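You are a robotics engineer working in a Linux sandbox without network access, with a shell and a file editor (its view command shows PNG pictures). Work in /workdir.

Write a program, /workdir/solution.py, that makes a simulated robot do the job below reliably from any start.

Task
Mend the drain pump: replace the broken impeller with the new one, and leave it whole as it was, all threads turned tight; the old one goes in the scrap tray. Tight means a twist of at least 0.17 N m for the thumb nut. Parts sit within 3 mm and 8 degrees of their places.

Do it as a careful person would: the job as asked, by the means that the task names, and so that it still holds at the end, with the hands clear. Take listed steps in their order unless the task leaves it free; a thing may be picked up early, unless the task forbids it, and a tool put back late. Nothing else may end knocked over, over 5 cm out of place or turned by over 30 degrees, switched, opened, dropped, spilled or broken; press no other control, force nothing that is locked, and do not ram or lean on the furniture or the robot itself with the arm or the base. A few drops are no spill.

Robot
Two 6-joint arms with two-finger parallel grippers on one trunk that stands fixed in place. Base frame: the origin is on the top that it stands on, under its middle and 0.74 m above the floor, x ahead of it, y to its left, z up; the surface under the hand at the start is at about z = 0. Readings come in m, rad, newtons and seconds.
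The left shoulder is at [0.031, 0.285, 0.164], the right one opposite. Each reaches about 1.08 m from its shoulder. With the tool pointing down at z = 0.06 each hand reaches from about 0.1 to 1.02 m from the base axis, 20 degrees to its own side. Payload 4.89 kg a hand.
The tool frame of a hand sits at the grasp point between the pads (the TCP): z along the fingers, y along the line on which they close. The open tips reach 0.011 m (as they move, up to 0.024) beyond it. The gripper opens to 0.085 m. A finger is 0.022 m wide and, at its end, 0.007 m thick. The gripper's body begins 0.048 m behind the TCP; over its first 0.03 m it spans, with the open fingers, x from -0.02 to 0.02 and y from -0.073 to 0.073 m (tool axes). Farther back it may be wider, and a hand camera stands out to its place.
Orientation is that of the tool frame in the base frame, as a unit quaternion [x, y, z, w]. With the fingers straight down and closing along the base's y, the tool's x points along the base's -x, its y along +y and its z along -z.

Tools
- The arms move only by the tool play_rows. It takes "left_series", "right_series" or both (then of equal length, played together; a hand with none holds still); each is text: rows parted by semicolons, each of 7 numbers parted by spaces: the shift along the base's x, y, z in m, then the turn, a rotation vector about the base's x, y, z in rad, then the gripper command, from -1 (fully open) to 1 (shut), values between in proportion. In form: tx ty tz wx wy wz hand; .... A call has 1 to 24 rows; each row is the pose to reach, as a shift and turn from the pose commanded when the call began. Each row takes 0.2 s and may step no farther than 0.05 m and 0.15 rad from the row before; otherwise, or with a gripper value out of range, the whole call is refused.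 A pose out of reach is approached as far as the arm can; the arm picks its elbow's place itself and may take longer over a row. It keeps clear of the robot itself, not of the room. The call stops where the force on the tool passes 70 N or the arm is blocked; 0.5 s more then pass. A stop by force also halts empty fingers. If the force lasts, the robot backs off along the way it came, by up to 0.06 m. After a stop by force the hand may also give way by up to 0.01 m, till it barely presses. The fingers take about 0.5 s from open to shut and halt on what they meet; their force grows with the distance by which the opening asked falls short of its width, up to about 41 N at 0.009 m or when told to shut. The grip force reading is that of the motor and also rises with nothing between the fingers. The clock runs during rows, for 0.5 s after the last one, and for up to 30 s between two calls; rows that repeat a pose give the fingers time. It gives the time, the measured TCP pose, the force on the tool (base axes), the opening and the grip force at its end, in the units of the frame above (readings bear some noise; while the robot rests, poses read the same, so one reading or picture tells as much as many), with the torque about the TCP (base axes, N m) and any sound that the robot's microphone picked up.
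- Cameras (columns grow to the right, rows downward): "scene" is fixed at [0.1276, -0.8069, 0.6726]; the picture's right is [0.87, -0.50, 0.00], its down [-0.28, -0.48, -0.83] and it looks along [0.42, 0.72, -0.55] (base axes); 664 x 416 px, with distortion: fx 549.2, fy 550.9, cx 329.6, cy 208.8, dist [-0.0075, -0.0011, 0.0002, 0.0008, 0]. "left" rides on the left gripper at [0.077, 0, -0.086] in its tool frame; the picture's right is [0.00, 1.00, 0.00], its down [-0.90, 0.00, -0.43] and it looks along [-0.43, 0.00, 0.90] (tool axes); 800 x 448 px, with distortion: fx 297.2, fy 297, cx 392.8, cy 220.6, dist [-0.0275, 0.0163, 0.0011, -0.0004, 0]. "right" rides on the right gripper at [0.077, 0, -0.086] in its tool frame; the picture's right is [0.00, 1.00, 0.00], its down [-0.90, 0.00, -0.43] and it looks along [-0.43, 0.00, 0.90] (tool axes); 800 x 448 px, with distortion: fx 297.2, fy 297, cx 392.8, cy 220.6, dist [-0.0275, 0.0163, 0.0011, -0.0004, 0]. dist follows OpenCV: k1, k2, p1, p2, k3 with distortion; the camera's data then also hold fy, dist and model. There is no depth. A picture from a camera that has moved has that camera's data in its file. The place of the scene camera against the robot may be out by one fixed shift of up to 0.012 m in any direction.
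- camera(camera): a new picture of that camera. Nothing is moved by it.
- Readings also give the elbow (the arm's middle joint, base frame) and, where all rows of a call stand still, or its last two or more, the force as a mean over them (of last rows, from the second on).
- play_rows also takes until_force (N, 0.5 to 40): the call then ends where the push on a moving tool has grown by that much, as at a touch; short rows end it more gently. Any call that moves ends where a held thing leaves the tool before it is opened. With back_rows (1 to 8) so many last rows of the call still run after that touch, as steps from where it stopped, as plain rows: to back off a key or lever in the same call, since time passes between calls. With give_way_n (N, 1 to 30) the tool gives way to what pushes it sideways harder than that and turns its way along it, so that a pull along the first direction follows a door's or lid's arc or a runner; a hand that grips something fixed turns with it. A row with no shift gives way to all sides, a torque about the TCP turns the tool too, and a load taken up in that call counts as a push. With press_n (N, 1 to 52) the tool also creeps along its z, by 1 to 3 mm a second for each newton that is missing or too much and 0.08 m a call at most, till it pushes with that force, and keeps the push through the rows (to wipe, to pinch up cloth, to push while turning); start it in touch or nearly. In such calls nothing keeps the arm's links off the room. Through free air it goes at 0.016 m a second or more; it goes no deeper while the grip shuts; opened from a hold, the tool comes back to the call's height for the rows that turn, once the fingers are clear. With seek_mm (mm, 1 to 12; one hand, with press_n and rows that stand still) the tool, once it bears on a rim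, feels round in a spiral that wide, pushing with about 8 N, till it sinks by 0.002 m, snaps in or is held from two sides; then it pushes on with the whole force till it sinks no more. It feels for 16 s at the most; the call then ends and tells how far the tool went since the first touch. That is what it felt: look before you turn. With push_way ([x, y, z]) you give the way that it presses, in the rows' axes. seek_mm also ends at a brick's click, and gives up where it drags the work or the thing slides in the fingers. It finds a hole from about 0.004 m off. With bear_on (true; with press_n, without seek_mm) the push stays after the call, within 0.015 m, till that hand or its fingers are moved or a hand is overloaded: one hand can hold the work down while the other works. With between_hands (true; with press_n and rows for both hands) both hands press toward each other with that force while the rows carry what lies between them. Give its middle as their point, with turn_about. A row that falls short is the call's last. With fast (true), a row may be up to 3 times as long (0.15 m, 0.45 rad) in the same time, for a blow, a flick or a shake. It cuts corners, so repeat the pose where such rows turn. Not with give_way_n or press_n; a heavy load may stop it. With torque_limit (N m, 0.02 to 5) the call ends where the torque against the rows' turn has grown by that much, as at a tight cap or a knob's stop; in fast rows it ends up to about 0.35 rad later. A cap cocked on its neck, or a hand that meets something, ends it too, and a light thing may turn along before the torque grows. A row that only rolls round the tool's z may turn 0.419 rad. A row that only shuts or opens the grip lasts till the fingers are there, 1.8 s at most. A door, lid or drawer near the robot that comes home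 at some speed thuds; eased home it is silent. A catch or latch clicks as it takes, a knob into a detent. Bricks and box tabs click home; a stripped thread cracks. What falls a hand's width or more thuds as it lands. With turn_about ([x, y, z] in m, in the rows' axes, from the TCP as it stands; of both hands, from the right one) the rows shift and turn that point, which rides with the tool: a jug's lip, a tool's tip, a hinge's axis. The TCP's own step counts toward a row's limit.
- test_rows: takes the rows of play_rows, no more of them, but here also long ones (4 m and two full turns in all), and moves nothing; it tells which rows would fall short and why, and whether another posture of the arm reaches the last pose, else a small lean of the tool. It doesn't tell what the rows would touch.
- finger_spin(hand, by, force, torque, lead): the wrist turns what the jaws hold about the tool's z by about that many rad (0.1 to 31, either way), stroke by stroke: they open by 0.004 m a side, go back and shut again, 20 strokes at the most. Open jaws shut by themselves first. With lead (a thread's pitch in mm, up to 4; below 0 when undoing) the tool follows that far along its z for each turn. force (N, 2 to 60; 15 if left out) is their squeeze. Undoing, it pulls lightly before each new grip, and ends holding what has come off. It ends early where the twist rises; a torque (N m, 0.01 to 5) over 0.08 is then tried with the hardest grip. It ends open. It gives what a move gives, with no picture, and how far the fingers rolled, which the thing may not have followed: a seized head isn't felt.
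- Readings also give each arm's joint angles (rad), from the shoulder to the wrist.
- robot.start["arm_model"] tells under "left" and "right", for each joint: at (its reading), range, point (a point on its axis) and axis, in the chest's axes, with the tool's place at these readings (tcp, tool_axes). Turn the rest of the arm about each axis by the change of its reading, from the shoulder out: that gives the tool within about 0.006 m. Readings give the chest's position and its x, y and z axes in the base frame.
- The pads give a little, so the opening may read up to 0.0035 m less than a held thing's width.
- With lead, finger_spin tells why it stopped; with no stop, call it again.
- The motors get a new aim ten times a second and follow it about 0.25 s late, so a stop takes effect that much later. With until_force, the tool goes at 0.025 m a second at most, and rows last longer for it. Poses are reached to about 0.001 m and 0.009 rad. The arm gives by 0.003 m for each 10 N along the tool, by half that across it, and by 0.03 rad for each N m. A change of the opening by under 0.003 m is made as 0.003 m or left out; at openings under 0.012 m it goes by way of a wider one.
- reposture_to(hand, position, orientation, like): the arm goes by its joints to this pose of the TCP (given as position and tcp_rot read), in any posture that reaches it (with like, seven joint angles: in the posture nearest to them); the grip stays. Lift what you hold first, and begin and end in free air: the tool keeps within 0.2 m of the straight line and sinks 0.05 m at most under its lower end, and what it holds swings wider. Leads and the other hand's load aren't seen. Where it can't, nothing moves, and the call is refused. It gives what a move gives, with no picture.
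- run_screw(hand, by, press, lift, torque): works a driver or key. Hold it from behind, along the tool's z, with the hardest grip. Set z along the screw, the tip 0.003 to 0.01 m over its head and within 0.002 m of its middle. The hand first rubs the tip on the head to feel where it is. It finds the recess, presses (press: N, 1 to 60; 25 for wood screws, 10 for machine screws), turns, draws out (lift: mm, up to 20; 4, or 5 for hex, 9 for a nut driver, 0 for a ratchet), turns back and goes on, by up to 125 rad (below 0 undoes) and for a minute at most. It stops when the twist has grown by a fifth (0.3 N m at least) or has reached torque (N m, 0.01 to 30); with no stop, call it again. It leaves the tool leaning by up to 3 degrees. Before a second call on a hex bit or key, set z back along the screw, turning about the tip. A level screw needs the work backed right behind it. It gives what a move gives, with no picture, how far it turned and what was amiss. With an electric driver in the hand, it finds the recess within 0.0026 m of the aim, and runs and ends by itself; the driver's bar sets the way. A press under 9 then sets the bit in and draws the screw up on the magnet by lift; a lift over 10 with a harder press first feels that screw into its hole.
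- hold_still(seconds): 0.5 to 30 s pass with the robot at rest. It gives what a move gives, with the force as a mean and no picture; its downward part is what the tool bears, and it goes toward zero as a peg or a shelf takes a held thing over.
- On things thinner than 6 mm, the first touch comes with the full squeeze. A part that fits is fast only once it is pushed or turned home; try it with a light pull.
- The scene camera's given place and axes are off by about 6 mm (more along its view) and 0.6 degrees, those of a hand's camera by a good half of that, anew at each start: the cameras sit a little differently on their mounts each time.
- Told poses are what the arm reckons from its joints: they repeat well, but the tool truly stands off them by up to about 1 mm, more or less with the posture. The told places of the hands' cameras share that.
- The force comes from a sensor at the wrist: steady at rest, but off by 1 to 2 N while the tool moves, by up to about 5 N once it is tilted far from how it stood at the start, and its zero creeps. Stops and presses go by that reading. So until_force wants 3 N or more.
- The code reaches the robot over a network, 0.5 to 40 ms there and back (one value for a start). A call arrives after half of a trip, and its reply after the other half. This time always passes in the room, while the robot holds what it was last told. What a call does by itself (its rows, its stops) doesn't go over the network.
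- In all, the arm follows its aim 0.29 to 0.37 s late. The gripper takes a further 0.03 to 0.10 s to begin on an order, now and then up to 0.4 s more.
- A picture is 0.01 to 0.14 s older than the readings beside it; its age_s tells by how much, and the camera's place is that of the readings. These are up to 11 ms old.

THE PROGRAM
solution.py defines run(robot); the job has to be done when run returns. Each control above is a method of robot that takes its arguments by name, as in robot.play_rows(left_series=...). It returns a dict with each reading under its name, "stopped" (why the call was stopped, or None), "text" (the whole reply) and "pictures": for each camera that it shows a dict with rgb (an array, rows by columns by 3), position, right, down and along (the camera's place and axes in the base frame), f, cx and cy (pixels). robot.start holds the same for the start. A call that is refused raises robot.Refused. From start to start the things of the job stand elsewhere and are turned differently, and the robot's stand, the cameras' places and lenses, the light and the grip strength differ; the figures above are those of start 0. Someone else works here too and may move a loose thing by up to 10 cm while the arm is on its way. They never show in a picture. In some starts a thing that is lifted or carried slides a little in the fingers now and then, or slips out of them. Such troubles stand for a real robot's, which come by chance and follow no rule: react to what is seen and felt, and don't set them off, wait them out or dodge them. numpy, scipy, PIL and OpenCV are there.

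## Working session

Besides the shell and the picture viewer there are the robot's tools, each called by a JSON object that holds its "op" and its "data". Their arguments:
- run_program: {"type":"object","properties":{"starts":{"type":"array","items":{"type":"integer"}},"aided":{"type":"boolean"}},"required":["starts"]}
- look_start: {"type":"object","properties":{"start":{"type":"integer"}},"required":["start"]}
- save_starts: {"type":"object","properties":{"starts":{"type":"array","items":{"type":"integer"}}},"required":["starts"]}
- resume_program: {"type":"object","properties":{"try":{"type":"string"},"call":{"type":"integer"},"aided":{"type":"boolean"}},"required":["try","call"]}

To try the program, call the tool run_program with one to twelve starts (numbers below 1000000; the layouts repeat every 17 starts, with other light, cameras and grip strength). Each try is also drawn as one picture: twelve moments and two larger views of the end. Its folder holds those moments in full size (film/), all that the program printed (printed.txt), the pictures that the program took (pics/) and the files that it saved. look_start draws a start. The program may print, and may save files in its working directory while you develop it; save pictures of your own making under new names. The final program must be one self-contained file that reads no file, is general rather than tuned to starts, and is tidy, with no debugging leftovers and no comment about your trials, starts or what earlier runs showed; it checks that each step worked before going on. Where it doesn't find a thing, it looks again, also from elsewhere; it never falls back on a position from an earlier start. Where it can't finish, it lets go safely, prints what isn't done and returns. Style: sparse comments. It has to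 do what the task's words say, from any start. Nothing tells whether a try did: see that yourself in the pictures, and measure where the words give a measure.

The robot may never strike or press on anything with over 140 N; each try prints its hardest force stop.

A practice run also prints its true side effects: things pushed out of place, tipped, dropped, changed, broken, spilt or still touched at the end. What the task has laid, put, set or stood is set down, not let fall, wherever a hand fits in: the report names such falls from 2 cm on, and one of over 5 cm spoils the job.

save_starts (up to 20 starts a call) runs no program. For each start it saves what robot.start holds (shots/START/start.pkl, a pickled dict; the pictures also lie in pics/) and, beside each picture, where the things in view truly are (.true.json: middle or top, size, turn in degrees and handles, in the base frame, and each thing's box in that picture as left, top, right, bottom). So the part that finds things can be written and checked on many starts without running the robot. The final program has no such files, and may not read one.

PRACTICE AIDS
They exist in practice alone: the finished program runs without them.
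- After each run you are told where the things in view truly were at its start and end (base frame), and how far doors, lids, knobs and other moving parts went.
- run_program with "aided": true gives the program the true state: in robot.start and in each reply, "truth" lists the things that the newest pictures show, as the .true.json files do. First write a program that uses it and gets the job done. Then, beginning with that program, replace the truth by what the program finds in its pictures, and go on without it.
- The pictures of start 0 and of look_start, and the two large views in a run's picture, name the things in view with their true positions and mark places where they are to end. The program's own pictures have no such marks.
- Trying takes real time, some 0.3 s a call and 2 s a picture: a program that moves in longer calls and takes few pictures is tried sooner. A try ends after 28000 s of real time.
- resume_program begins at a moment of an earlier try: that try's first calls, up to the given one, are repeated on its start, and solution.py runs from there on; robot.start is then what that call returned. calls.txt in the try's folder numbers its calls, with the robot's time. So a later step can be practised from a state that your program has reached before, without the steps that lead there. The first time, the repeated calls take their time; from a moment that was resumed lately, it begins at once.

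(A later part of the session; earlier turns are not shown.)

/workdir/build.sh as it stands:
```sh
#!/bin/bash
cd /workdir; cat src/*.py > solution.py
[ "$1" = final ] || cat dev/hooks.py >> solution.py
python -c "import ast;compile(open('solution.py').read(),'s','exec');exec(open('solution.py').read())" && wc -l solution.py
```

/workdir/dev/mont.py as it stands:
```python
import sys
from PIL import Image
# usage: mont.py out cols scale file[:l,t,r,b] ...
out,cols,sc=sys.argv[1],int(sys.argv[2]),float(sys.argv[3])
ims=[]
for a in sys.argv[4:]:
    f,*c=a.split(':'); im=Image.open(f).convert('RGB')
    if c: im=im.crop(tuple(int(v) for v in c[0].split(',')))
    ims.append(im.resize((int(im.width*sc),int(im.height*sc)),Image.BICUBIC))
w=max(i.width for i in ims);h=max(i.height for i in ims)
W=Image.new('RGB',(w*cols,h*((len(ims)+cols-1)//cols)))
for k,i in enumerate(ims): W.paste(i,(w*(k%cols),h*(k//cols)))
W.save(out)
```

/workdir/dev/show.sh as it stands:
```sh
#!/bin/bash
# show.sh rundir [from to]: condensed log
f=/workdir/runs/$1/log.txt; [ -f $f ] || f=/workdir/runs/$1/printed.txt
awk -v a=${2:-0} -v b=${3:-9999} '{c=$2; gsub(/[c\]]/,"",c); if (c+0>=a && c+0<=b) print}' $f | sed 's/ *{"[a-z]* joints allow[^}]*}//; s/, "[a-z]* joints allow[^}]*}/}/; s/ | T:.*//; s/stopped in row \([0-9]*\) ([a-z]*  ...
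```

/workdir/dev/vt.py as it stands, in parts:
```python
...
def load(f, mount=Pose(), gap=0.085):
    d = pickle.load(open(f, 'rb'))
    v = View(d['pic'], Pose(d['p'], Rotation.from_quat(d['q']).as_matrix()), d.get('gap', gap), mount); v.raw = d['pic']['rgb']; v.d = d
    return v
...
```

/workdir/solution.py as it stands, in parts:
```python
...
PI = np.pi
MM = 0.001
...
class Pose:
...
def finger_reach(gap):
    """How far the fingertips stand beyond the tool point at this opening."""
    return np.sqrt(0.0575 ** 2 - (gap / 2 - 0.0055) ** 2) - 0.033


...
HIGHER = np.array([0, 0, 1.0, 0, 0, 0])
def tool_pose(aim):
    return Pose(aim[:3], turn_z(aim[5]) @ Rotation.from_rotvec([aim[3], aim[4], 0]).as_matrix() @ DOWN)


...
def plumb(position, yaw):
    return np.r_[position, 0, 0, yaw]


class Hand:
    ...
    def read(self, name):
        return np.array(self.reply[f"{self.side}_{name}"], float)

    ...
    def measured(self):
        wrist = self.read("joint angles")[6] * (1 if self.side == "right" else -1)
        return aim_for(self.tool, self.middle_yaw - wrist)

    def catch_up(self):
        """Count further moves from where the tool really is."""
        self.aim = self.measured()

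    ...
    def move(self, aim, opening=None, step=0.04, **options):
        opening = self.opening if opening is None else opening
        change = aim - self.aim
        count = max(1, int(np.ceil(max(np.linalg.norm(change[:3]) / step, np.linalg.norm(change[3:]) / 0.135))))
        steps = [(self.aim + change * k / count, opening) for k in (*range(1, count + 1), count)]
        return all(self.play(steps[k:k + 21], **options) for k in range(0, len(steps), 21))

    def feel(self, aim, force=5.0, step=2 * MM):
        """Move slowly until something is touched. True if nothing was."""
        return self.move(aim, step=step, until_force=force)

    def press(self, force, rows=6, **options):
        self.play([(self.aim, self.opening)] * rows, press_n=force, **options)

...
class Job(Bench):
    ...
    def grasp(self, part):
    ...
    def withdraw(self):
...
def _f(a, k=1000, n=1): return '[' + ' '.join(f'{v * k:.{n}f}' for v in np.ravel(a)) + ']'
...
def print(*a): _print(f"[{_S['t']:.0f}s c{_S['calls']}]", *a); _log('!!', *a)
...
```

```bash
cd /workdir && for s in 0 1 2 3 4 6 7; do echo "== $s"; dev/show.sh 018_start$s | awk '/> insert new/{p=1} /> grasp housing/{p=0} p' | grep -vE "LOOK|> |measure_pump|sits" | sed 's/ to \[\([^]]*\)\] \[[^]]*\]/ \1/; s/\(err \[[^]]*\]\) \[[^]]*\]/\1/; s/Mz [^ ]* //; s/sup \[[^]]*\]//; s/it sank and bears again, or is held from two sides; the commanded pose is now t//; s/the right tool //; s/{.until_force.: \([0-9.]*\)}/uf\1/' | tail -n +3 | cut -c1-175 | head -$([ $s = 0 ] && echo 20 || echo 12); done
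```

```text
== 0
[358s c191]   HELD new impeller [-0.7 -0.3 27.1] tilt 0 yaw 0.0
[359s c192]   ~r n=3  394.2 -70.1 138.4 err [-0.1 0.7 -0.1] F[0.3 0.0 0.9] gap 14.8  {'stops so far': '1, the hardest at 70 N'}
[359s c193]   HELD new impeller [0.1 -0.5 27.3] tilt 0 yaw 0.0
[361s c194]   ~r n=2  394.2 -70.1 130.4 err [0.3 -0.1 -0.6] F[0.2 -0.4 0.8] gap 14.8  {'stops so far': '1, the hardest at 70 N'}
[362s c195]   ~r n=13 uf5.0 394.2 -70.1 108.4 err [0.1 0.1 17.5] F[-0.5 0.4 0.6] gap 14.8 NOT r5 force
[365s c196]   ~r n=6 {'press_n': 10, 'seek_mm': 3} 394.3 -70.0 125.9 err [-0.2 -0.3 -11.4] F[0.4 0.9 1.7] gap 14.8 NOT r6  {'went since the first touch': [-0.0002, -0.0002, -0
[367s c197]   ~r n=6 {'press_n': 1} 394.1 -70.3 114.5 err [0.0 0.1 0.1] F[0.2 0.7 0.7] gap 14.8  {'stops so far': '1, the hardest at 70 N'}
[368s c198]   ~r n=5 uf5.0 394.1 -70.2 108.4 err [0.0 0.1 6.1] F[0.5 0.8 1.3] gap 14.8 NOT r4 force
[371s c199]  ~r n=12 {'press_n': 30} 394.1 -70.1 114.5 err [-0.2 0.4 -1.7] F[-5.9 -4.0 28.6] gap 14.8  {'heard': 'snap', 'stops so far': '1, the hardest at 70 N'}
[373s c200]  ~r n=6 {'press_n': 1} 393.9 -69.7 112.8 err [0.0 0.0 0.0] F[0.3 0.8 0.7] gap 14.8  {'stops so far': '1, the hardest at 70 N'}
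[374s c201]  ~r n=8 uf3.5 393.9 -69.7 118.8 err [0.0 0.0 -6.0] F[0.0 0.4 -0.1] gap 14.8 NOT r4 force
[375s c202]  ~r n=2  393.9 -69.7 112.8 err [0.0 0.0 0.0] F[0.6 0.7 0.3] gap 26.3  {'stops so far': '1, the hardest at 70 N'}
[376s c203]  ~r n=3  393.9 -69.7 142.8 err [-0.1 -0.2 -0.1] F[-0.1 0.3 -0.5] gap 26.3  {'stops so far': '1, the hardest at 70 N'}
[378s c204]  ~r n=3  393.9 -69.7 208.6 err [-0.3 -0.5 0.0] F[-0.3 0.4 -0.2] gap 26.3  {'stops so far': '1, the hardest at 70 N'}
== 1
[366s c188]   HELD new impeller [-1.2 -0.4 26.6] tilt 0 yaw 90.0
[367s c189]   ~r n=3  391.7 -70.1 138.0 err [0.2 -0.4 -0.3] F[-0.1 0.2 0.2] gap 14.9  
[367s c190]   HELD new impeller [-1.0 0.4 26.7] tilt 0 yaw 90.0
[369s c191]   ~r n=2  392.4 -70.3 129.6 err [0.2 0.5 0.1] F[-0.3 -0.2 0.1] gap 14.9  
[370s c192]   ~r n=13 uf5.0 392.4 -70.3 107.6 err [0.2 0.6 18.2] F[-0.6 -0.5 0.7] gap 14.9 NOT r5 force
[374s c193]   ~r n=6 {'press_n': 10, 'seek_mm': 3} 392.6 -69.7 125.8 err [-0.6 -0.7 -11.7] F[-0.4 -0.6 1.6] gap 14.9 NOT r6  {'went since the first touch': [-0.0006, -0.0005, 
[375s c194]   ~r n=6 {'press_n': 1} 392.0 -70.4 114.1 err [0.0 0.1 0.1] F[0.0 -0.6 0.5] gap 14.9  
[377s c195]   ~r n=5 uf5.0 392.0 -70.3 107.6 err [0.0 0.0 6.5] F[0.0 -0.6 1.3] gap 14.9 NOT r3 force
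[380s c196]  ~r n=12 {'press_n': 30} 392.0 -70.3 114.1 err [0.0 0.3 -1.9] F[-7.3 -4.9 30.7] gap 14.9  {'heard': 'snap'}
[382s c197]  ~r n=6 {'press_n': 1} 392.0 -70.0 112.2 err [0.0 0.0 0.1] F[-1.1 -0.5 3.0] gap 14.9  
[383s c198]  ~r n=8 uf3.5 392.0 -70.0 118.3 err [-0.1 0.0 -6.0] F[-0.9 -0.5 0.1] gap 14.9 NOT r4 force
[384s c199]  ~r n=2  391.9 -70.0 112.3 err [0.0 0.0 -0.1] F[0.0 -0.1 0.2] gap 26.4  
== 2
[356s c186]   HELD new impeller [-1.4 -0.0 27.9] tilt 0 yaw 90.0
[357s c187]   ~r n=3  392.7 -68.9 139.3 err [-0.4 0.6 0.0] F[-0.2 0.1 0.5] gap 14.8  
[357s c188]   HELD new impeller [-1.5 0.3 28.3] tilt 1 yaw 90.0
[358s c189]   ~r n=2  392.7 -68.9 131.3 err [0.9 0.0 -0.2] F[0.0 0.1 0.8] gap 14.8  
[360s c190]   ~r n=12 uf5.0 392.7 -68.9 109.3 err [0.7 0.0 17.2] F[-0.6 -0.3 0.6] gap 14.8 NOT r5 force
[363s c191]   ~r n=6 {'press_n': 10, 'seek_mm': 3} 393.4 -68.9 126.5 err [-0.6 0.0 -11.6] F[-0.3 0.3 2.0] gap 14.8 NOT r6  {'went since the first touch': [-0.0004, -0.0001, -0
[365s c192]   ~r n=6 {'press_n': 1} 392.8 -68.9 114.9 err [0.1 0.0 0.0] F[-0.1 0.2 1.1] gap 14.8  
[366s c193]   ~r n=4 uf5.0 392.9 -68.9 109.3 err [0.0 0.0 5.6] F[-0.5 0.4 1.5] gap 14.8 NOT r3 force
[369s c194]  ~r n=12 {'press_n': 30} 392.9 -68.9 114.9 err [0.1 -0.1 -1.3] F[-6.6 -3.9 29.3] gap 14.8  {'heard': 'snap'}
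[371s c195]  ~r n=6 {'press_n': 1} 393.0 -69.0 113.6 err [0.1 -0.1 0.1] F[-0.3 -0.1 1.2] gap 14.8  
[372s c196]  ~r n=8 uf3.5 393.1 -69.1 119.7 err [0.0 0.0 -6.0] F[-0.5 -0.3 0.5] gap 14.8 NOT r3 force
[374s c197]  ~r n=2  393.1 -69.1 113.7 err [0.0 0.0 -0.1] F[-0.5 0.1 1.0] gap 26.5  
== 3
[366s c199]   HELD new impeller [0.7 -0.1 29.1] tilt 0 yaw -90.0
[368s c200]   ~r n=3  395.2 -69.3 140.0 err [0.2 -0.6 -0.0] F[-0.4 -0.3 0.6] gap 14.8  
[368s c201]   HELD new impeller [0.5 -0.1 29.0] tilt 0 yaw -90.0
[369s c202]   ~r n=2  396.6 -69.6 131.3 err [0.0 0.6 -0.1] F[0.2 -0.7 0.5] gap 14.8  
[370s c203]   ~r n=13 uf5.0 396.6 -69.6 109.3 err [-0.2 0.5 17.6] F[0.0 -0.3 0.7] gap 14.8 NOT r5 force
[373s c204]   ~r n=6 {'press_n': 10, 'seek_mm': 3} 396.4 -69.1 126.9 err [-0.4 0.0 -10.5] F[-0.6 -1.0 3.2] gap 14.8 NOT r6  {'went since the first touch': [-0.0006, 0.0002, -0
[375s c205]   ~r n=6 {'press_n': 1} 396.0 -69.1 116.4 err [0.0 0.0 0.1] F[0.0 0.1 0.6] gap 14.8  
[376s c206]   ~r n=5 uf5.0 396.0 -69.1 109.3 err [0.0 0.0 7.1] F[-0.3 -0.3 2.0] gap 14.8 NOT r3 force
[379s c207]  ~r n=12 {'press_n': 30} 396.0 -69.1 116.4 err [0.1 0.0 -2.5] F[-7.2 -5.0 29.2] gap 14.8  {'heard': 'snap'}
[381s c208]  ~r n=6 {'press_n': 1} 396.1 -69.1 113.9 err [-0.1 -0.1 0.1] F[-0.6 -0.4 0.4] gap 14.8  
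[382s c209]  ~r n=8 uf3.5 396.0 -69.2 120.0 err [-0.1 0.0 -6.0] F[-0.7 -0.6 0.0] gap 14.8 NOT r4 force
[384s c210]  ~r n=2  395.9 -69.2 114.0 err [0.1 0.0 0.0] F[-0.1 0.0 0.5] gap 26.4  
== 4
[356s c183]   HELD new impeller [-1.7 0.5 26.0] tilt 0 yaw 1.0
[357s c184]   ~r n=3  392.9 -69.2 137.0 err [-0.4 0.2 0.0] F[-0.6 0.2 -0.3] gap 14.8  
[357s c185]   HELD new impeller [-1.6 -0.1 26.0] tilt 0 yaw 0.0
[359s c186]   ~r n=2  392.9 -69.2 129.0 err [0.5 -0.5 -0.3] F[-0.7 0.4 -0.6] gap 14.8  
[360s c187]   ~r n=13 uf5.0 392.9 -69.2 107.0 err [0.3 -0.2 18.0] F[-1.1 0.6 -0.7] gap 14.8 NOT r5 force
[364s c188]   ~r n=6 {'press_n': 10, 'seek_mm': 3} 393.2 -69.4 125.0 err [-1.0 0.1 -11.9] F[-0.7 0.4 1.0] gap 14.8 NOT r6  {'went since the first touch': [-0.0009, 0.0002, -0.
[366s c189]   ~r n=6 {'press_n': 1} 392.2 -69.3 113.1 err [0.1 0.0 0.0] F[-1.3 0.3 2.4] gap 14.8  
[367s c190]   ~r n=5 uf5.0 392.3 -69.3 107.0 err [0.0 0.0 6.1] F[-0.2 0.5 0.8] gap 14.8 NOT r3 force
[370s c191]  ~r n=12 {'press_n': 30} 392.3 -69.3 113.1 err [0.0 0.2 -0.3] F[-7.3 -3.9 28.5] gap 14.8  
[372s c192]  ~r n=6 {'press_n': 1} 392.3 -69.1 112.8 err [0.1 0.0 0.2] F[-0.9 0.5 2.9] gap 14.8  
[374s c193]  ~r n=8 uf3.5 392.4 -69.1 119.0 err [-0.1 -0.2 -0.6] F[-0.6 0.4 -1.0] gap 14.8  
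[376s c194]  ~r n=6 uf5.0 392.4 -69.1 111.0 err [0.0 0.0 2.2] F[-0.5 0.3 0.3] gap 14.8 NOT r6 force
== 6
[353s c183]   HELD new impeller [0.5 0.1 27.9] tilt 0 yaw 90.0
[354s c184]   ~r n=3  395.1 -68.7 139.0 err [0.0 -0.2 0.6] F[1.3 0.2 -0.2] gap 14.9  
[354s c185]   HELD new impeller [0.9 -0.3 28.6] tilt 0 yaw 90.0
[356s c186]   ~r n=2  395.1 -68.7 131.0 err [0.1 -0.2 -0.5] F[0.8 0.2 0.0] gap 14.9  
[358s c187]   ~r n=13 uf5.0 395.1 -68.7 109.0 err [0.2 -0.3 6.3] F[1.2 0.4 0.1] gap 14.9 NOT r11 force
[361s c188]  ~r n=12 {'press_n': 30} 395.3 -69.0 115.3 err [0.1 0.2 -0.3] F[-5.8 -4.2 30.5] gap 14.9  
[363s c189]  ~r n=6 {'press_n': 1} 395.4 -68.8 115.0 err [0.0 0.0 0.3] F[1.0 0.1 2.3] gap 14.9  
[365s c190]  ~r n=8 uf3.5 395.4 -68.8 121.3 err [0.3 0.2 -0.9] F[1.1 0.9 -0.5] gap 14.9  
[367s c191]  ~r n=6 uf5.0 395.4 -68.8 113.3 err [0.2 -0.1 1.8] F[0.7 -0.2 0.2] gap 14.9 NOT r6 force
[370s c192]  ~r n=12 {'press_n': 42} 395.6 -68.9 115.1 err [0.5 0.1 -3.2] F[-8.7 -6.5 41.1] gap 14.9  {'heard': 'snap'}
[372s c193]  ~r n=6 {'press_n': 1} 396.1 -68.8 111.9 err [0.0 0.0 0.1] F[-0.1 -0.4 3.0] gap 14.9  
[373s c194]  ~r n=8 uf3.5 396.1 -68.8 118.0 err [-0.1 0.0 -6.0] F[0.2 -0.3 -0.6] gap 14.9 NOT r5 force
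== 7
[367s c183]   HELD new impeller [0.0 -1.0 27.9] tilt 0 yaw -180.0
[369s c184]   ~r n=3  395.2 -68.0 139.3 err [0.1 -0.0 -0.5] F[-0.1 0.3 -0.5] gap 14.8  
[369s c185]   HELD new impeller [0.4 -0.9 27.8] tilt 0 yaw -180.0
[370s c186]   ~r n=2  394.9 -68.2 131.0 err [0.2 0.1 0.5] F[-0.2 0.3 -0.5] gap 14.8  
[373s c187]   ~r n=13 uf5.0 394.9 -68.2 109.0 err [0.6 0.2 6.1] F[0.2 0.6 0.5] gap 14.8 NOT r11 force
[376s c188]  ~r n=12 {'press_n': 30} 395.5 -68.0 115.1 err [0.4 0.2 -0.4] F[-4.6 -2.0 29.9] gap 14.8  
[378s c189]  ~r n=6 {'press_n': 1} 395.9 -67.8 114.7 err [-0.4 -0.4 0.3] F[0.0 0.2 2.5] gap 14.8  
[380s c190]  ~r n=8 uf3.5 395.5 -68.2 121.0 err [-0.2 -0.1 -1.1] F[-0.1 -0.3 -0.6] gap 14.8  
[382s c191]  ~r n=6 uf5.0 395.5 -68.2 113.0 err [-0.1 -0.2 2.0] F[0.3 0.3 0.6] gap 14.8 NOT r6 force
[385s c192]  ~r n=12 {'press_n': 42} 395.4 -68.4 115.0 err [0.4 0.5 -2.8] F[-7.6 -4.8 42.9] gap 14.8  {'heard': 'snap'}
[387s c193]  ~r n=6 {'press_n': 1} 395.8 -67.9 112.2 err [0.0 -0.1 0.1] F[0.3 -0.1 0.1] gap 14.8  
[388s c194]  ~r n=8 uf3.5 395.8 -68.0 118.3 err [0.0 0.0 -6.0] F[-0.1 -1.0 -0.6] gap 14.8 NOT r4 force
```

```bash
cd /workdir && dev/show.sh 018_start0 | grep -n -m1 "stops so far" | cut -c1-60; dev/show.sh 018_start0 | grep -B14 -A8 -m1 "stops so far" | cut -c1-250 | sed "s/{'stops so far[^}]*}//"; echo; dev/show.sh 018_start7 288 296 | cut -c1-200; grep -h "LOOK" runs/018_start7/log.txt | grep -E "c29[0-9]\]" | grep -o "thumb nut \[[^]]*\]"
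```

```text
199:[295s c143]   ~r n=3  to [393.8 -69.2 208.6] [0.0 0.0 90
[273s c133]  ~r n=4  to [264.8 -224.6 208.6] [0.2 0.0 -0.2] err [0.3 -0.1 -0.2] [0.1 0.0 0.0] F[-0.1 0.1 -0.3] Mz -0.01 gap 47.5  
[275s c134]  ~r n=8  to [374.4 -9.0 208.6] [0.0 0.0 0.0] err [-0.0 0.3 -0.6] [0.2 0.0 -0.2] F[-0.1 -0.3 0.5] Mz -0.02 gap 47.5  
[275s c135]  LOOK v024
[275s c135]  = measure_pump  -> True sup [0.74] [393.8 -69.2 8.6] yaw -0.0 tilt 0.0 broken [0.0 0.0 0.0]-1.1
[275s c135]  = spot clamp plate -> True sup [0.85, 0.45, 0.21, 0.39, 0.22, 0.23, 0.85] [262.8 91.5 8.6] yaw 0.2 tilt 0.0
[275s c135]  = spot left thumb nut -> True sup [0.84, 0.21, 0.36, 0.86, 0.34, 0.28, 0.84] [263.1 -28.4 8.6] yaw -0.0 tilt 0.0
[279s c136]  ~r n=13  to [393.8 -129.2 208.6] [0.0 0.0 90.0] err [-0.2 0.3 -0.4] [-0.1 -0.1 -0.3] F[-0.1 0.9 -0.1] Mz -0.01 gap 47.5  
[283s c137]  ~l n=13  to [394.1 270.8 268.6] [0.0 0.0 -90.1] err [0.0 -0.9 -0.8] [0.2 -0.0 0.2] F[0.2 0.8 0.1] Mz 0.02 gap 60.5  
[285s c138]  ~l n=8  to [393.9 100.8 198.6] [0.0 -48.7 -90.1] err [-0.5 -0.6 0.0] [-0.3 0.0 0.1] F[0.5 0.5 -2.2] Mz 0.02 gap 60.5  
[286s c139]  ~l n=4  to [393.9 19.9 167.2] [0.0 -48.7 -90.1] err [0.0 -0.4 -0.1] [-0.3 0.0 0.1] F[0.7 1.2 -1.9] Mz 0.03 gap 60.5  
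[289s c140]  ~l n=9  to [393.8 -40.2 114.4] [0.0 -48.7 -90.1] err [-0.7 -0.1 -0.1] [-0.2 -0.1 0.2] F[0.6 0.3 -2.0] Mz 0.02 gap 60.5  
[291s c141]  ~l n=10 {'until_force': 5.0} to [393.8 -40.2 89.4] [0.0 -48.7 -90.1] err [0.2 -0.2 9.0] [-0.2 -0.1 0.0] F[0.8 -0.4 -0.8] Mz -0.01 gap 60.5 NOT r9 force
[294s c142]  ~l n=8 {'press_n': 45, 'push_way': [0, 0, -1], 'bear_on': True} to [394.0 -40.4 98.4] [-0.2 -48.8 -90.0] err [0.5 -2.9 -8.1] [0.6 -1.0 -0.4] F[1.4 -7.6 24.3] Mz 0.0 gap 59.0 NOT None 
[294s c142]  > grasp broken impeller
[295s c143]   ~r n=3  to [393.8 -69.2 208.6] [0.0 0.0 90.0] err [-0.7 -1.3 -1.0] [-0.1 0.2 -0.4] F[-0.1 -0.1 0.0] Mz 0.0 gap 47.5 NOT r3 the force on the tool passed its limit at 70 N (the readings are from after the  {'stops so far': '1, the hardest
[296s c144]   ~r n=2  to [393.8 -69.2 208.6] [0.0 0.0 90.0] err [0.3 0.5 0.1] [-0.1 0.2 0.1] F[-0.3 -0.4 -0.2] Mz 0.0 gap 47.5  
[296s c145]   LOOK v025
[296s c145]   = measure_pump  -> True sup [0.7] [393.8 -68.8 8.6] yaw -0.5 tilt 0.0 broken [0.0 0.0 0.0]-0.2
[296s c145]   = sits broken impeller -> True sup [0.7] [393.8 -68.8 72.6] yaw -0.2 tilt 0.0
[297s c146]   ~r n=2  to [393.8 -68.8 208.6] [0.0 0.0 89.5] err [0.3 0.1 0.1] [-0.1 0.2 0.1] F[-0.4 -0.7 0.0] Mz 0.0 gap 47.5  
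[298s c147]   ~r n=3  to [393.8 -68.8 134.3] [0.0 0.0 89.5] err [0.4 -0.1 0.2] [0.1 0.1 0.1] F[-0.4 1.1 0.6] Mz 0.01 gap 25.6  
[298s c148]   LOOK v026
[298s c148]   = measure_pump  -> True sup [0.67] [393.9 -68.6 8.6] yaw -0.2 tilt 0.0 broken [0.0 0.0 0.0]-0.0

[546s c288]  ~r n=3  to [395.0 -122.5 208.8] [0.0 0.0 -112.5] err [-0.1 0.3 0.8] [0.0 0.0 0.1] F[0.1 -0.3 -0.4] Mz 0.02 gap 34.0  
[550s c289]  ~r n=12  to [263.8 -27.4 208.8] [0.0 0.0 -30.0] err [0.3 0.3 0.7] [0.1 -0.1 -0.0] F[0.3 -0.3 0.4] Mz 0.05 gap 34.0  
[550s c290]  LOOK v056
[550s c290]  = spot left thumb nut -> True sup [0.82, 0.32, 0.39, 0.28, 0.32, 0.22, 0.84] [264.2 -26.6 8.8] yaw -0.0 tilt 0.0
[551s c291]  ~r n=5  to [264.2 -26.6 60.2] [0.0 0.0 -30.0] err [-0.4 0.3 0.6] [0.1 -0.1 -0.1] F[-0.4 -0.2 0.2] Mz 0.05 gap 34.0  
[551s c292]  LOOK v057
[551s c292]  = spot left thumb nut -> False sup [0.21, 0.15, 0.13, 0.21, 0.13, 0.11, 0.05] [264.2 -26.6 8.8] yaw -0.0 tilt 0.0
[553s c293]  ~r n=5  to [264.2 -26.6 208.8] [0.0 0.0 -30.0] err [-0.3 0.4 0.6] [0.1 -0.1 -0.1] F[0.3 -0.2 0.1] Mz 0.0 gap 34.0  
[553s c294]  LOOK v058
[553s c294]  = spot left thumb nut -> True sup [0.87, 0.3, 0.41, 0.31, 0.32, 0.24, 0.04] [295.0 -103.7 8.8] yaw -0.0 tilt 0.0
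[556s c295]  ~r n=9  to [295.0 -103.7 208.8] [0.0 0.0 30.0] err [-0.1 0.4 0.4] [0.3 -0.2 0.0] F[0.0 -0.2 0.0] Mz 0.03 gap 34.0  
[558s c296]  ~r n=5  to [295.0 -103.7 60.2] [0.0 0.0 30.0] err [-0.3 0.4 1.0] [0.3 -0.1 0.0] F[0.4 -0.2 0.2] Mz 0.04 gap 34.0  
thumb nut [265 -29 17]
thumb nut [395 -125 117]
thumb nut [295 -106 17]
thumb nut [395 -125 117]
thumb nut [295 -106 17]
thumb nut [395 -125 117]
thumb nut [295 -106 17]
thumb nut [395 -125 117]
```

```bash
cd /workdir && grep "c143\]" runs/018_start0/log.txt | cut -c100-500; grep -E "^ *14[23]\b" runs/018_start0/calls.txt | cut -c1-300; for s in 0 1 2 3 4 6 7; do echo "== $s"; dev/show.sh 018_start$s | awk '/~l n=.*until_force/{p=1} /> scrap/{p=0} p' | grep "~" | sed "s/{'stops so far[^}]*}//" | grep -E "~l.*(until|press)|NOT|heard" | sed 's/ to \[\([^]]*\)\] \[[^]]*\]/ \1/; s/Mz [^ ]* //; s/{.until_force.: \([0-9.]*\)}/uf\1/; s/.push_way.: .0, 0, -1.//' | cut -c1-200; done
```

```text
-0.1 -0.1 0.0] Mz 0.0 gap 47.5 NOT stopped in row 3 (left hand): the force on the tool passed its limit at 70 N (the readings are from after the  {'stops so far': '1, the hardest at 70 N'}
142 293.8 s play_rows
143 295.1 s play_rows
== 0
[291s c141]  ~l n=10 uf5.0 393.8 -40.2 89.4 err [0.2 -0.2 9.0] [-0.2 -0.1 0.0] F[0.8 -0.4 -0.8] gap 60.5 NOT r9 force
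[294s c142]  ~l n=8 {'press_n': 45, , 'bear_on': True} 394.0 -40.4 98.4 err [0.5 -2.9 -8.1] [0.6 -1.0 -0.4] F[1.4 -7.6 24.3] gap 59.0 NOT None 
[295s c143]   ~r n=3  393.8 -69.2 208.6 err [-0.7 -1.3 -1.0] [-0.1 0.2 -0.4] F[-0.1 -0.1 0.0] gap 47.5 NOT r3 the force on the tool passed its limit at 70 N (the readings are from after the  
[301s c150]   ~r n=5 uf6 393.9 -68.6 113.6 err [0.4 0.4 2.2] [0.1 0.1 -0.3] F[0.1 0.3 0.8] gap 25.6 NOT r5 force
[315s c161]  ~r n=21  393.9 -68.4 144.6 err [0.2 1.0 -0.3] [-0.1 -0.2 0.1] F[-0.4 0.4 -0.5] gap 14.8  {'heard': 'pop', 'stops so far': '1, the hardest at 70 N'}
[318s c163]  ~l n=6 {'press_n': 1, } 394.5 -43.3 90.3 err [0.2 -1.4 2.9] [0.4 -0.6 -0.0] F[0.6 -0.5 1.5] gap 57.6  
== 1
[295s c141]  ~l n=10 uf5.0 391.2 -43.3 88.4 err [-0.2 -0.1 9.2] [0.1 -0.0 -0.3] F[-1.7 -0.3 0.3] gap 60.4 NOT r8 force
[298s c142]  ~l n=8 {'press_n': 45, , 'bear_on': True} 391.0 -43.4 97.6 err [-1.9 -0.4 -1.5] [-1.9 -1.4 0.6] F[-10.7 -1.2 44.2] gap 59.1  
[300s c143]   ~r n=3  391.2 -72.3 207.6 err [-0.2 -0.4 0.2] [0.0 0.2 0.2] F[-0.1 -0.2 0.2] gap 47.5 NOT r3 the held thing left the tool; the commanded pose is now the measured one 
[307s c150]   ~r n=5 uf6 393.9 -71.7 112.6 err [-0.8 0.0 1.3] [0.0 0.2 0.1] F[-0.9 -0.3 0.5] gap 25.7 NOT r5 force
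[314s c153]  ~r n=21  393.1 -71.7 144.9 err [0.3 0.3 -0.3] [0.0 0.0 0.0] F[-0.5 0.0 -0.2] gap 14.9  {'heard': 'pop'}
[316s c155]  ~l n=6 {'press_n': 1, } 389.1 -43.8 96.1 err [3.9 -1.3 -4.4] [2.9 0.8 -1.5] F[-2.2 -0.8 2.9] gap 62.0 NOT r4 the held thing left the tool; the commanded pose is now the measured one 
== 2
[293s c140]  ~l n=10 uf5.0 394.6 -40.0 89.5 err [0.6 -0.3 8.1] [0.1 0.0 -0.3] F[0.4 0.9 0.7] gap 60.3 NOT r9 force
[295s c141]  ~l n=8 {'press_n': 45, , 'bear_on': True} 395.2 -40.3 97.6 err [3.4 -0.4 -2.0] [2.2 -1.8 -0.7] F[5.0 -4.2 43.1] gap 60.1  
[308s c151]  ~r n=21  394.6 -68.1 144.7 err [-0.2 -0.0 -0.3] [-0.1 0.1 -0.0] F[0.6 -0.2 -0.7] gap 14.8  {'heard': 'pop'}
[312s c153]  ~l n=6 {'press_n': 1, } 398.6 -40.7 95.6 err [-3.2 0.8 2.1] [-2.0 1.7 1.0] F[0.4 0.8 -1.3] gap 60.3 NOT r6 the held thing left the tool; the commanded pose is now the measured one 
== 3
[286s c141]  ~l n=10 uf5.0 395.1 -42.1 89.9 err [-0.6 0.2 7.5] [-0.1 -0.0 -0.2] F[-2.0 -2.4 -0.1] gap 60.4 NOT r9 force
[289s c142]  ~l n=8 {'press_n': 45, , 'bear_on': True} 394.5 -41.9 97.4 err [0.8 -3.9 -7.0] [0.5 -1.4 -0.4] F[-3.9 -13.4 43.5] gap 60.0 NOT None 
[301s c152]  ~r n=21  394.8 -70.4 145.2 err [-0.6 0.1 -0.4] [-0.1 0.1 -0.2] F[-0.3 -0.1 -0.2] gap 14.8  {'heard': 'pop'}
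[304s c154]  ~l n=6 {'press_n': 1, } 395.3 -45.8 90.4 err [-0.8 2.0 1.2] [-0.2 1.3 0.4] F[-2.8 -7.3 1.5] gap 58.0  
[305s c155]  ~l n=2  395.1 -42.1 114.9 err [0.3 1.5 -1.3] [-0.2 0.3 -0.0] F[-2.1 -2.2 -1.1] gap 60.8 NOT r2 the held thing left the tool; the commanded pose is now the measured one 
== 4
[299s c142]  ~l n=10 uf5.0 392.5 -43.0 88.1 err [0.3 -0.7 9.7] [-0.1 -0.1 0.2] F[-1.3 0.9 0.6] gap 60.4 NOT r8 force
[301s c143]  ~l n=8 {'press_n': 45, , 'bear_on': True} 392.8 -43.7 97.8 err [0.6 -3.2 -6.6] [0.1 -1.4 -0.6] F[-3.1 -12.2 41.6] gap 59.6 NOT None 
[314s c153]  ~r n=21  393.9 -72.5 143.3 err [-0.0 -0.7 0.2] [-0.1 -0.2 0.1] F[-0.7 0.7 -0.4] gap 14.8  {'heard': 'pop'}
[318s c155]  ~l n=6 {'press_n': 1, } 393.4 -46.9 91.2 err [-0.9 1.7 0.9] [0.3 1.3 0.1] F[-1.2 -3.9 1.8] gap 61.6  
== 6
[293s c141]  ~l n=10 uf5.0 394.7 -40.0 89.7 err [0.3 0.2 8.0] [-0.1 -0.2 0.2] F[-3.6 -0.1 2.7] gap 60.5 NOT r9 force
[295s c142]  ~l n=8 {'press_n': 45, , 'bear_on': True} 395.0 -39.8 97.7 err [3.5 -0.5 -2.4] [2.1 -1.4 -1.1] F[0.5 -4.1 44.4] gap 59.9  
[297s c143]   ~r n=3  394.8 -69.0 208.9 err [0.1 0.0 -0.0] [-0.0 -0.2 -0.1] F[0.0 -0.6 0.3] gap 47.5 NOT r3 the held thing left the tool; the commanded pose is now the measured one 
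[309s c153]  ~r n=21  394.5 -68.2 145.0 err [-0.2 -0.5 0.7] [0.2 0.3 -0.1] F[0.5 0.0 -0.4] gap 14.9  {'heard': 'pop'}
[312s c155]  ~l n=6 {'press_n': 1, } 398.5 -40.3 95.3 err [-4.0 -1.0 -2.0] [-2.0 1.4 0.8] F[-3.5 -4.7 3.9] gap 58.3 NOT None 
== 7
[306s c141]  ~l n=10 uf5.0 394.8 -38.3 89.6 err [0.2 0.2 8.4] [0.0 -0.0 0.1] F[1.8 0.0 0.5] gap 60.4 NOT r8 force
[308s c142]  ~l n=8 {'press_n': 45, , 'bear_on': True} 395.0 -38.1 98.0 err [0.3 0.3 -0.5] [0.1 -1.4 -0.5] F[-1.1 2.7 45.0] gap 59.7  
[322s c152]  ~r n=21  394.7 -67.3 144.9 err [-0.8 0.2 0.1] [-0.0 -0.2 0.2] F[-0.4 0.2 -0.5] gap 14.8  {'heard': 'pop'}
[325s c154]  ~l n=6 {'press_n': 1, } 395.3 -37.8 97.5 err [-0.4 -0.3 0.9] [0.0 1.4 0.5] F[2.7 1.3 2.6] gap 57.1  
[326s c155]  ~l n=2  394.8 -38.3 114.6 err [-0.6 -0.1 -0.8] [0.0 -0.0 0.1] F[1.7 0.3 -1.3] gap 60.0 NOT r2 the held thing left the tool; the commanded pose is now the measured one 
```

```bash
cd /workdir && dev/show.sh 018_start0 148 166 | cut -c1-200 | sed "s/{'stops so far.*//"; for s in 0 3 4 7; do dev/show.sh 018_start$s | awk '/> grasp broken/{p=1} p' | grep -m2 -o "LOOK v[0-9]*" | tr '\n' ' '; done; python dev/mont.py /tmp/m.png 2 2.4 runs/018_start0/v026.png:240,20,570,230 runs/018_start3/v026.png:240,20,570,230 runs/018_start2/v026.png:240,20,570,230 runs/018_start7/v026.png:240,20,570,230
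```

```text
[298s c148]   LOOK v026
[298s c148]   = measure_pump  -> True sup [0.67] [393.9 -68.6 8.6] yaw -0.2 tilt 0.0 broken [0.0 0.0 0.0]-0.0
[298s c148]   = sits broken impeller -> True sup [0.62] [393.9 -68.6 72.6] yaw -0.0 tilt 0.0
[300s c149]   ~r n=2  to [393.9 -68.6 126.3] [0.0 0.0 89.9] err [-0.6 0.6 -0.0] [0.1 0.1 -0.3] F[0.0 0.8 0.9] Mz 0.0 gap 25.6  
[301s c150]   ~r n=5 {'until_force': 6} to [393.9 -68.6 113.6] [0.0 0.0 89.9] err [0.4 0.4 2.2] [0.1 0.1 -0.3] F[0.1 0.3 0.8] Mz 0.01 gap 25.6 NOT r5 force
[303s c151]   ~r n=4  to [394.3 -68.2 208.6] [0.1 0.1 89.6] err [-0.1 -0.3 0.2] [-0.1 0.1 0.0] F[-0.2 0.6 0.3] Mz -0.02 gap 25.6  
[304s c152]   ~r n=2  to [393.9 -68.6 208.6] [0.0 0.0 89.9] err [0.3 0.1 0.0] [0.1 0.1 -0.3] F[-0.4 0.5 -0.1] Mz -0.02 gap 25.6  
[304s c153]   LOOK v027
[304s c153]   = measure_pump  -> True sup [0.7] [393.8 -69.2 8.6] yaw -0.4 tilt 0.0 broken [0.0 0.0 0.0]-0.4
[304s c153]   = sits broken impeller -> True sup [0.68] [393.8 -69.2 72.6] yaw -0.4 tilt 0.0
[305s c154]   ~r n=2  to [393.8 -69.2 208.6] [0.0 0.0 89.6] err [0.0 -0.1 0.2] [0.1 0.1 0.0] F[-0.5 0.7 -0.1] Mz -0.01 gap 25.6  
[306s c155]   ~r n=3  to [393.8 -69.2 134.3] [0.0 0.0 89.6] err [0.0 -0.7 0.3] [0.1 0.1 0.0] F[0.1 0.8 0.4] Mz -0.01 gap 25.6  
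[306s c156]   LOOK v028
[306s c156]   = measure_pump  -> True sup [0.67] [393.9 -68.4 8.6] yaw -0.1 tilt 0.0 broken [0.0 0.0 0.0]-0.2
[306s c156]   = sits broken impeller -> True sup [0.63] [393.9 -68.4 72.6] yaw -0.2 tilt 0.0
[307s c157]   ~r n=2  to [393.9 -68.4 126.3] [0.0 0.0 89.9] err [0.1 0.5 -0.2] [-0.1 -0.2 0.1] F[-0.2 0.7 0.9] Mz 0.0 gap 25.6  
[309s c158]   ~r n=5 {'until_force': 6} to [393.9 -68.4 113.6] [0.0 0.0 89.9] err [0.5 0.4 -0.3] [-0.1 -0.2 0.1] F[-0.8 -0.2 0.9] Mz 0.0 gap 25.6  
[310s c159]   ~r n=2  to [393.9 -68.4 113.6] [0.0 0.0 89.9] err [-0.1 0.6 -0.1] [-0.1 -0.2 0.1] F[-0.5 1.1 0.4] Mz -0.01 gap 14.8  
[310s c160]   LOOK v029
[310s c160]  = hold broken impeller ->  sup [] in hand [1.2 0.4 40.9] [0.1 0.3 89.9]
[315s c161]  ~r n=21  to [393.9 -68.4 144.6] [0.0 0.0 89.9] err [0.2 1.0 -0.3] [-0.1 -0.2 0.1] F[-0.4 0.4 -0.5] Mz -0.01 gap 14.8  {'heard': 'pop', 'stops so far': '1, the hardest at 70 N'}
[316s c162]  ~r n=3  to [393.9 -68.4 147.6] [0.0 0.0 89.9] err [-0.0 1.0 -0.2] [-0.1 -0.2 0.1] F[0.0 0.1 -0.4] Mz -0.02 gap 14.8  
[318s c163]  ~l n=6 {'press_n': 1, 'push_way': [0, 0, -1]} to [394.5 -43.3 90.3] [0.4 -49.8 -90.5] err [0.2 -1.4 2.9] [0.4 -0.6 -0.0] F[0.6 -0.5 1.5] Mz -0.01 gap 57.6  
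[320s c164]  ~l n=2  to [393.8 -40.2 114.4] [0.0 -48.7 -90.1] err [-0.7 0.8 -0.9] [-0.2 0.1 0.1] F[0.7 0.1 -2.4] Mz -0.03 gap 60.1  
[321s c165]  ~l n=3  to [393.9 19.9 167.2] [0.0 -48.7 -90.1] err [-0.5 0.7 -0.8] [-0.2 0.1 0.1] F[1.4 -0.2 -2.2] Mz -0.07 gap 60.1  
[322s c166]  ~l n=4  to [393.9 100.8 198.6] [0.0 -48.7 -90.1] err [-0.6 0.1 -0.5] [-0.2 0.1 0.1] F[0.3 -0.6 -2.0] Mz 0.05 gap 60.1  
LOOK v025 LOOK v026 LOOK v025 LOOK v026 LOOK v025 LOOK v026 LOOK v025 LOOK v026 
```

View /tmp/m.png

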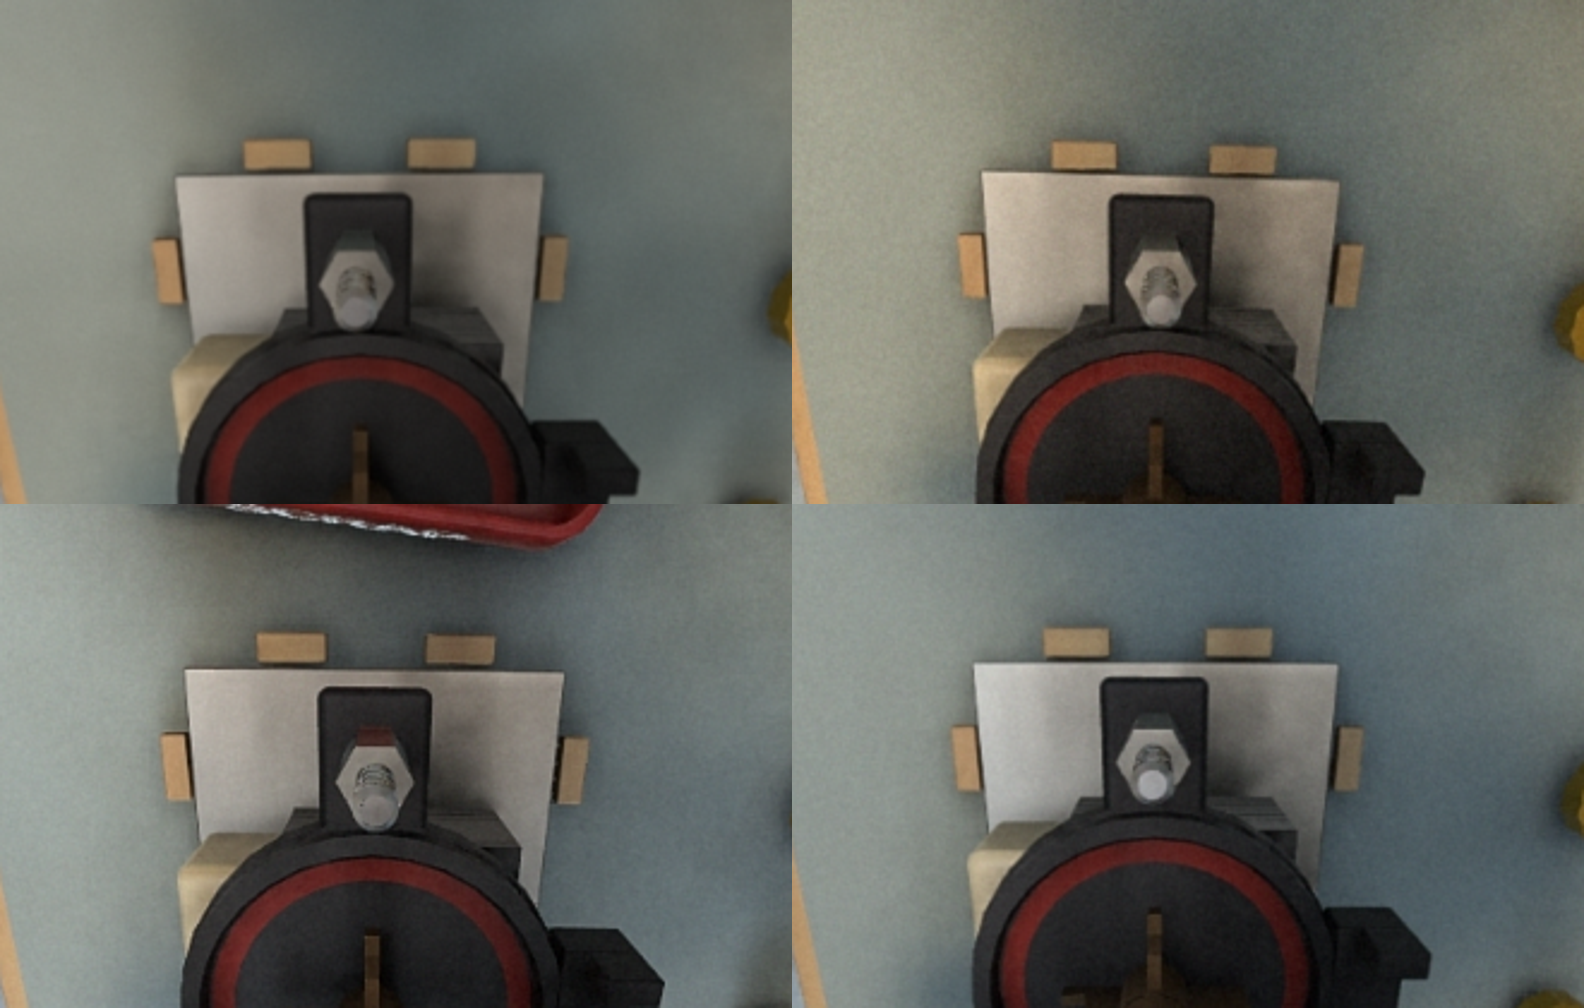

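```bash
cd /workdir && python dev/mont.py /tmp/m.png 2 2.2 runs/018_start0/v025.png:230,130,570,330 runs/018_start3/v025.png:230,130,570,330 runs/018_start2/v025.png:230,130,570,330 runs/018_start7/v025.png:230,130,570,330; python - <<'E'
import cv2,numpy as np
i=cv2.imread('/tmp/m.png'); cv2.imwrite('/tmp/m.png',(255*(i/255.)**0.55).astype(np.uint8))
E
```

```text
(no output)
```

View /tmp/m.png

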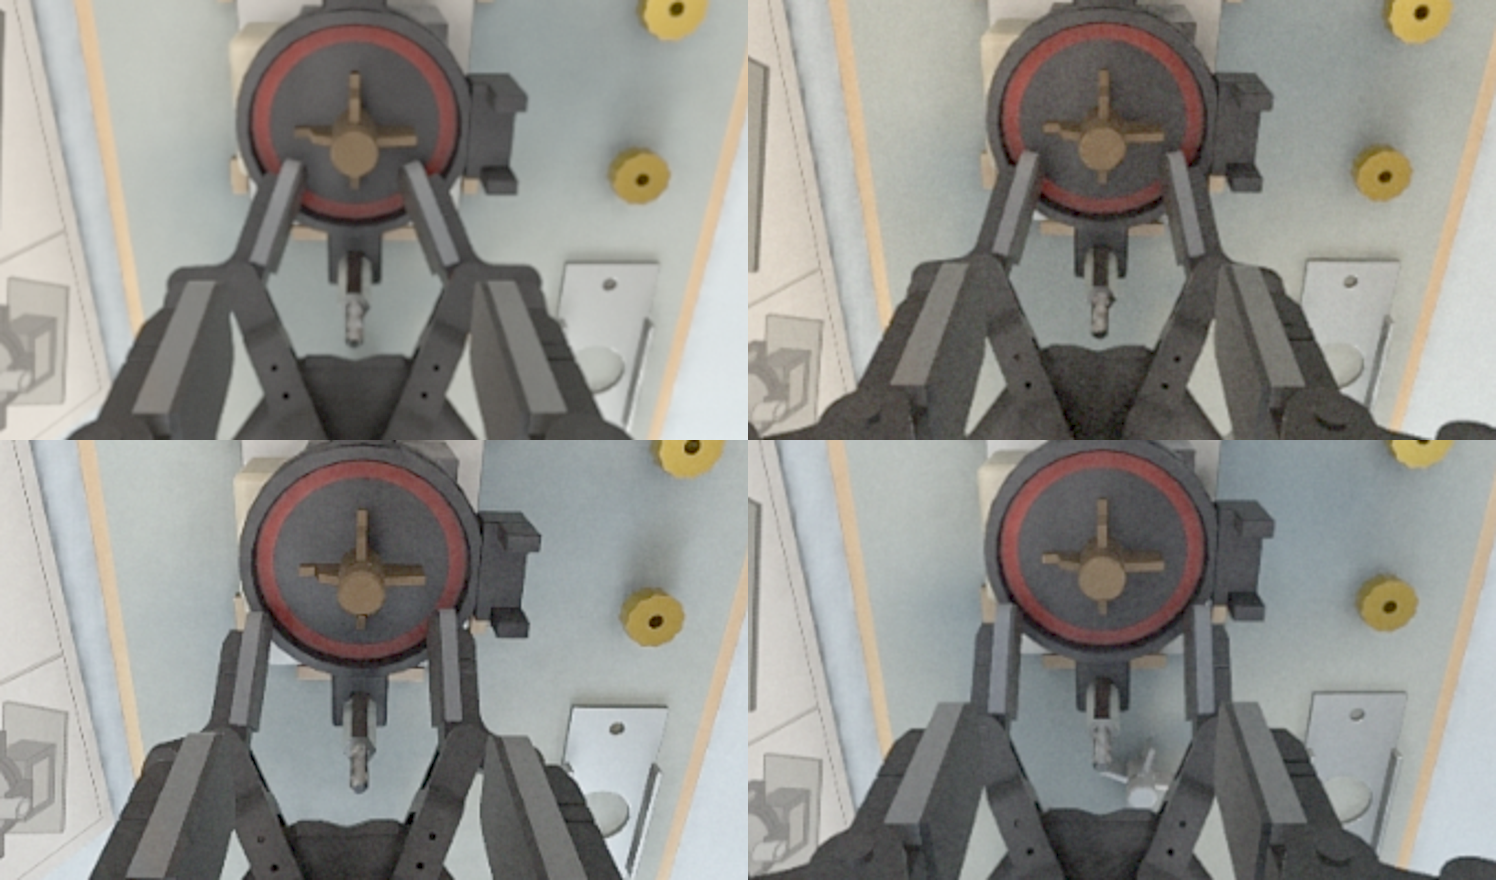

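```bash
cd /workdir && cat > dev/resume.py <<'E'
# resume.py RUN VIEW body.py : solution.py that restores the job's state from a saved view and runs body(job)
import sys, pickle, subprocess, numpy as np
run, view, body = sys.argv[1:4]
subprocess.run(['/workdir/build.sh'], stdout=subprocess.DEVNULL)
d = pickle.load(open(f'/workdir/runs/{run}/v{int(view):03d}.pkl', 'rb'))
L = lambda t: [x.tolist() if isinstance(x, np.ndarray) else x if isinstance(x, str) else bool(x) for x in t]
state = dict(mount=L(d['mount']), pump=L(d['pump']), held=d['held'] and L(d['held']), parts={k: L(v) for k, v in d['parts'].items()}, mat=d['mat'].tolist())
open('/workdir/solution.py', 'a').write(f'''

_STATE = {state!r}
def restore(robot):
    job = Job(robot); s = _STATE
    job.mount, job.pump, job.mat_tint = Pose(*s['mount']), Pose(*s['pump']), np.array(s['mat'])
    for p in job.parts:
        if p.name in s['parts']: p.pose, p.seated = Pose(*s['parts'][p.name][:2]), s['parts'][p.name][2]
        if s['held'] and s['held'][0] == p.name: job.held, p.in_hand = p, Pose(*s['held'][1:])
    return job
def finish(job, first):
    steps = job.steps()[first:]
    try:
        while steps:
            steps[0][1](); steps.pop(0)
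        print("The pump is mended.")
    except (Stuck, Again) as trouble:
        print(f"Stopped: {{trouble}}. Not done: {{len(steps)}}")
    job.withdraw()
''' + open(body).read())
E
cat > /tmp/body.py <<'E'
def run(robot):
    job = restore(robot); hand, helper = job.hand, job.helper
    job.grasp(job.old)
    for k, (tilt, opening, y, force) in enumerate([(1.0, .06, .022, 42), (1.08, .06, .022, 42), (1.08, .064, .017, 42), (1.0, .064, .017, 50), (1.0, .056, .026, 50), (1.08, .06, .022, 50), (0.85, .06, .022, 32)]):
        lean = np.array([0, -tilt, job.pump.yaw - PI / 2])
        axes = tool_pose(np.r_[0, 0, 0, lean]).R
        touch = np.r_[job.pump((0, y, 0.0675)) - axes @ (0.011, 0, finger_reach(opening)), lean]
        way = [plumb(job.pump((0, 0.34, 0.26)), lean[2]), np.r_[job.pump((0, 0.2, 0.18)), lean]] * (k == 0) + [touch - np.r_[0.06 * axes[:, 2], 0, 0, 0] + 0.015 * HIGHER, touch + 0.012 * HIGHER]
        ok = [helper.move(a, opening) for a in way]
        helper.feel(touch - 0.01 * HIGHER, step=3 * MM); a = helper.measured()
        helper.press(force, rows=8, push_way=[0, 0, -1], bear_on=True); b = helper.measured(); f = helper.read('ft_force')
        helper.reply = robot.hold_still(seconds=6); c = helper.measured()
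        print(tilt, opening, force, ok, 'touch', _f(a[:3] - touch[:3]), 'press', _f(b[:3] - a[:3]), f, 'later', _f(c[:3] - a[:3]), _f(c[3:] - a[3:], 57.3), helper.read('ft_force'), 'R', helper.reply['right_ft_force'], helper.reply['stopped'])
        helper.catch_up(); helper.press(1, push_way=[0, 0, -1])
        for a in way[::-1][:2]: helper.move(a) or helper.move(a)
E
python dev/resume.py 018_start0 25 /tmp/body.py; sed -n 134,138p runs/018_start0/calls.txt
```

```text
134 275.4 s play_rows
135 275.4 s camera
136 279.4 s play_rows
137 282.6 s play_rows
138 284.9 s play_rows
```

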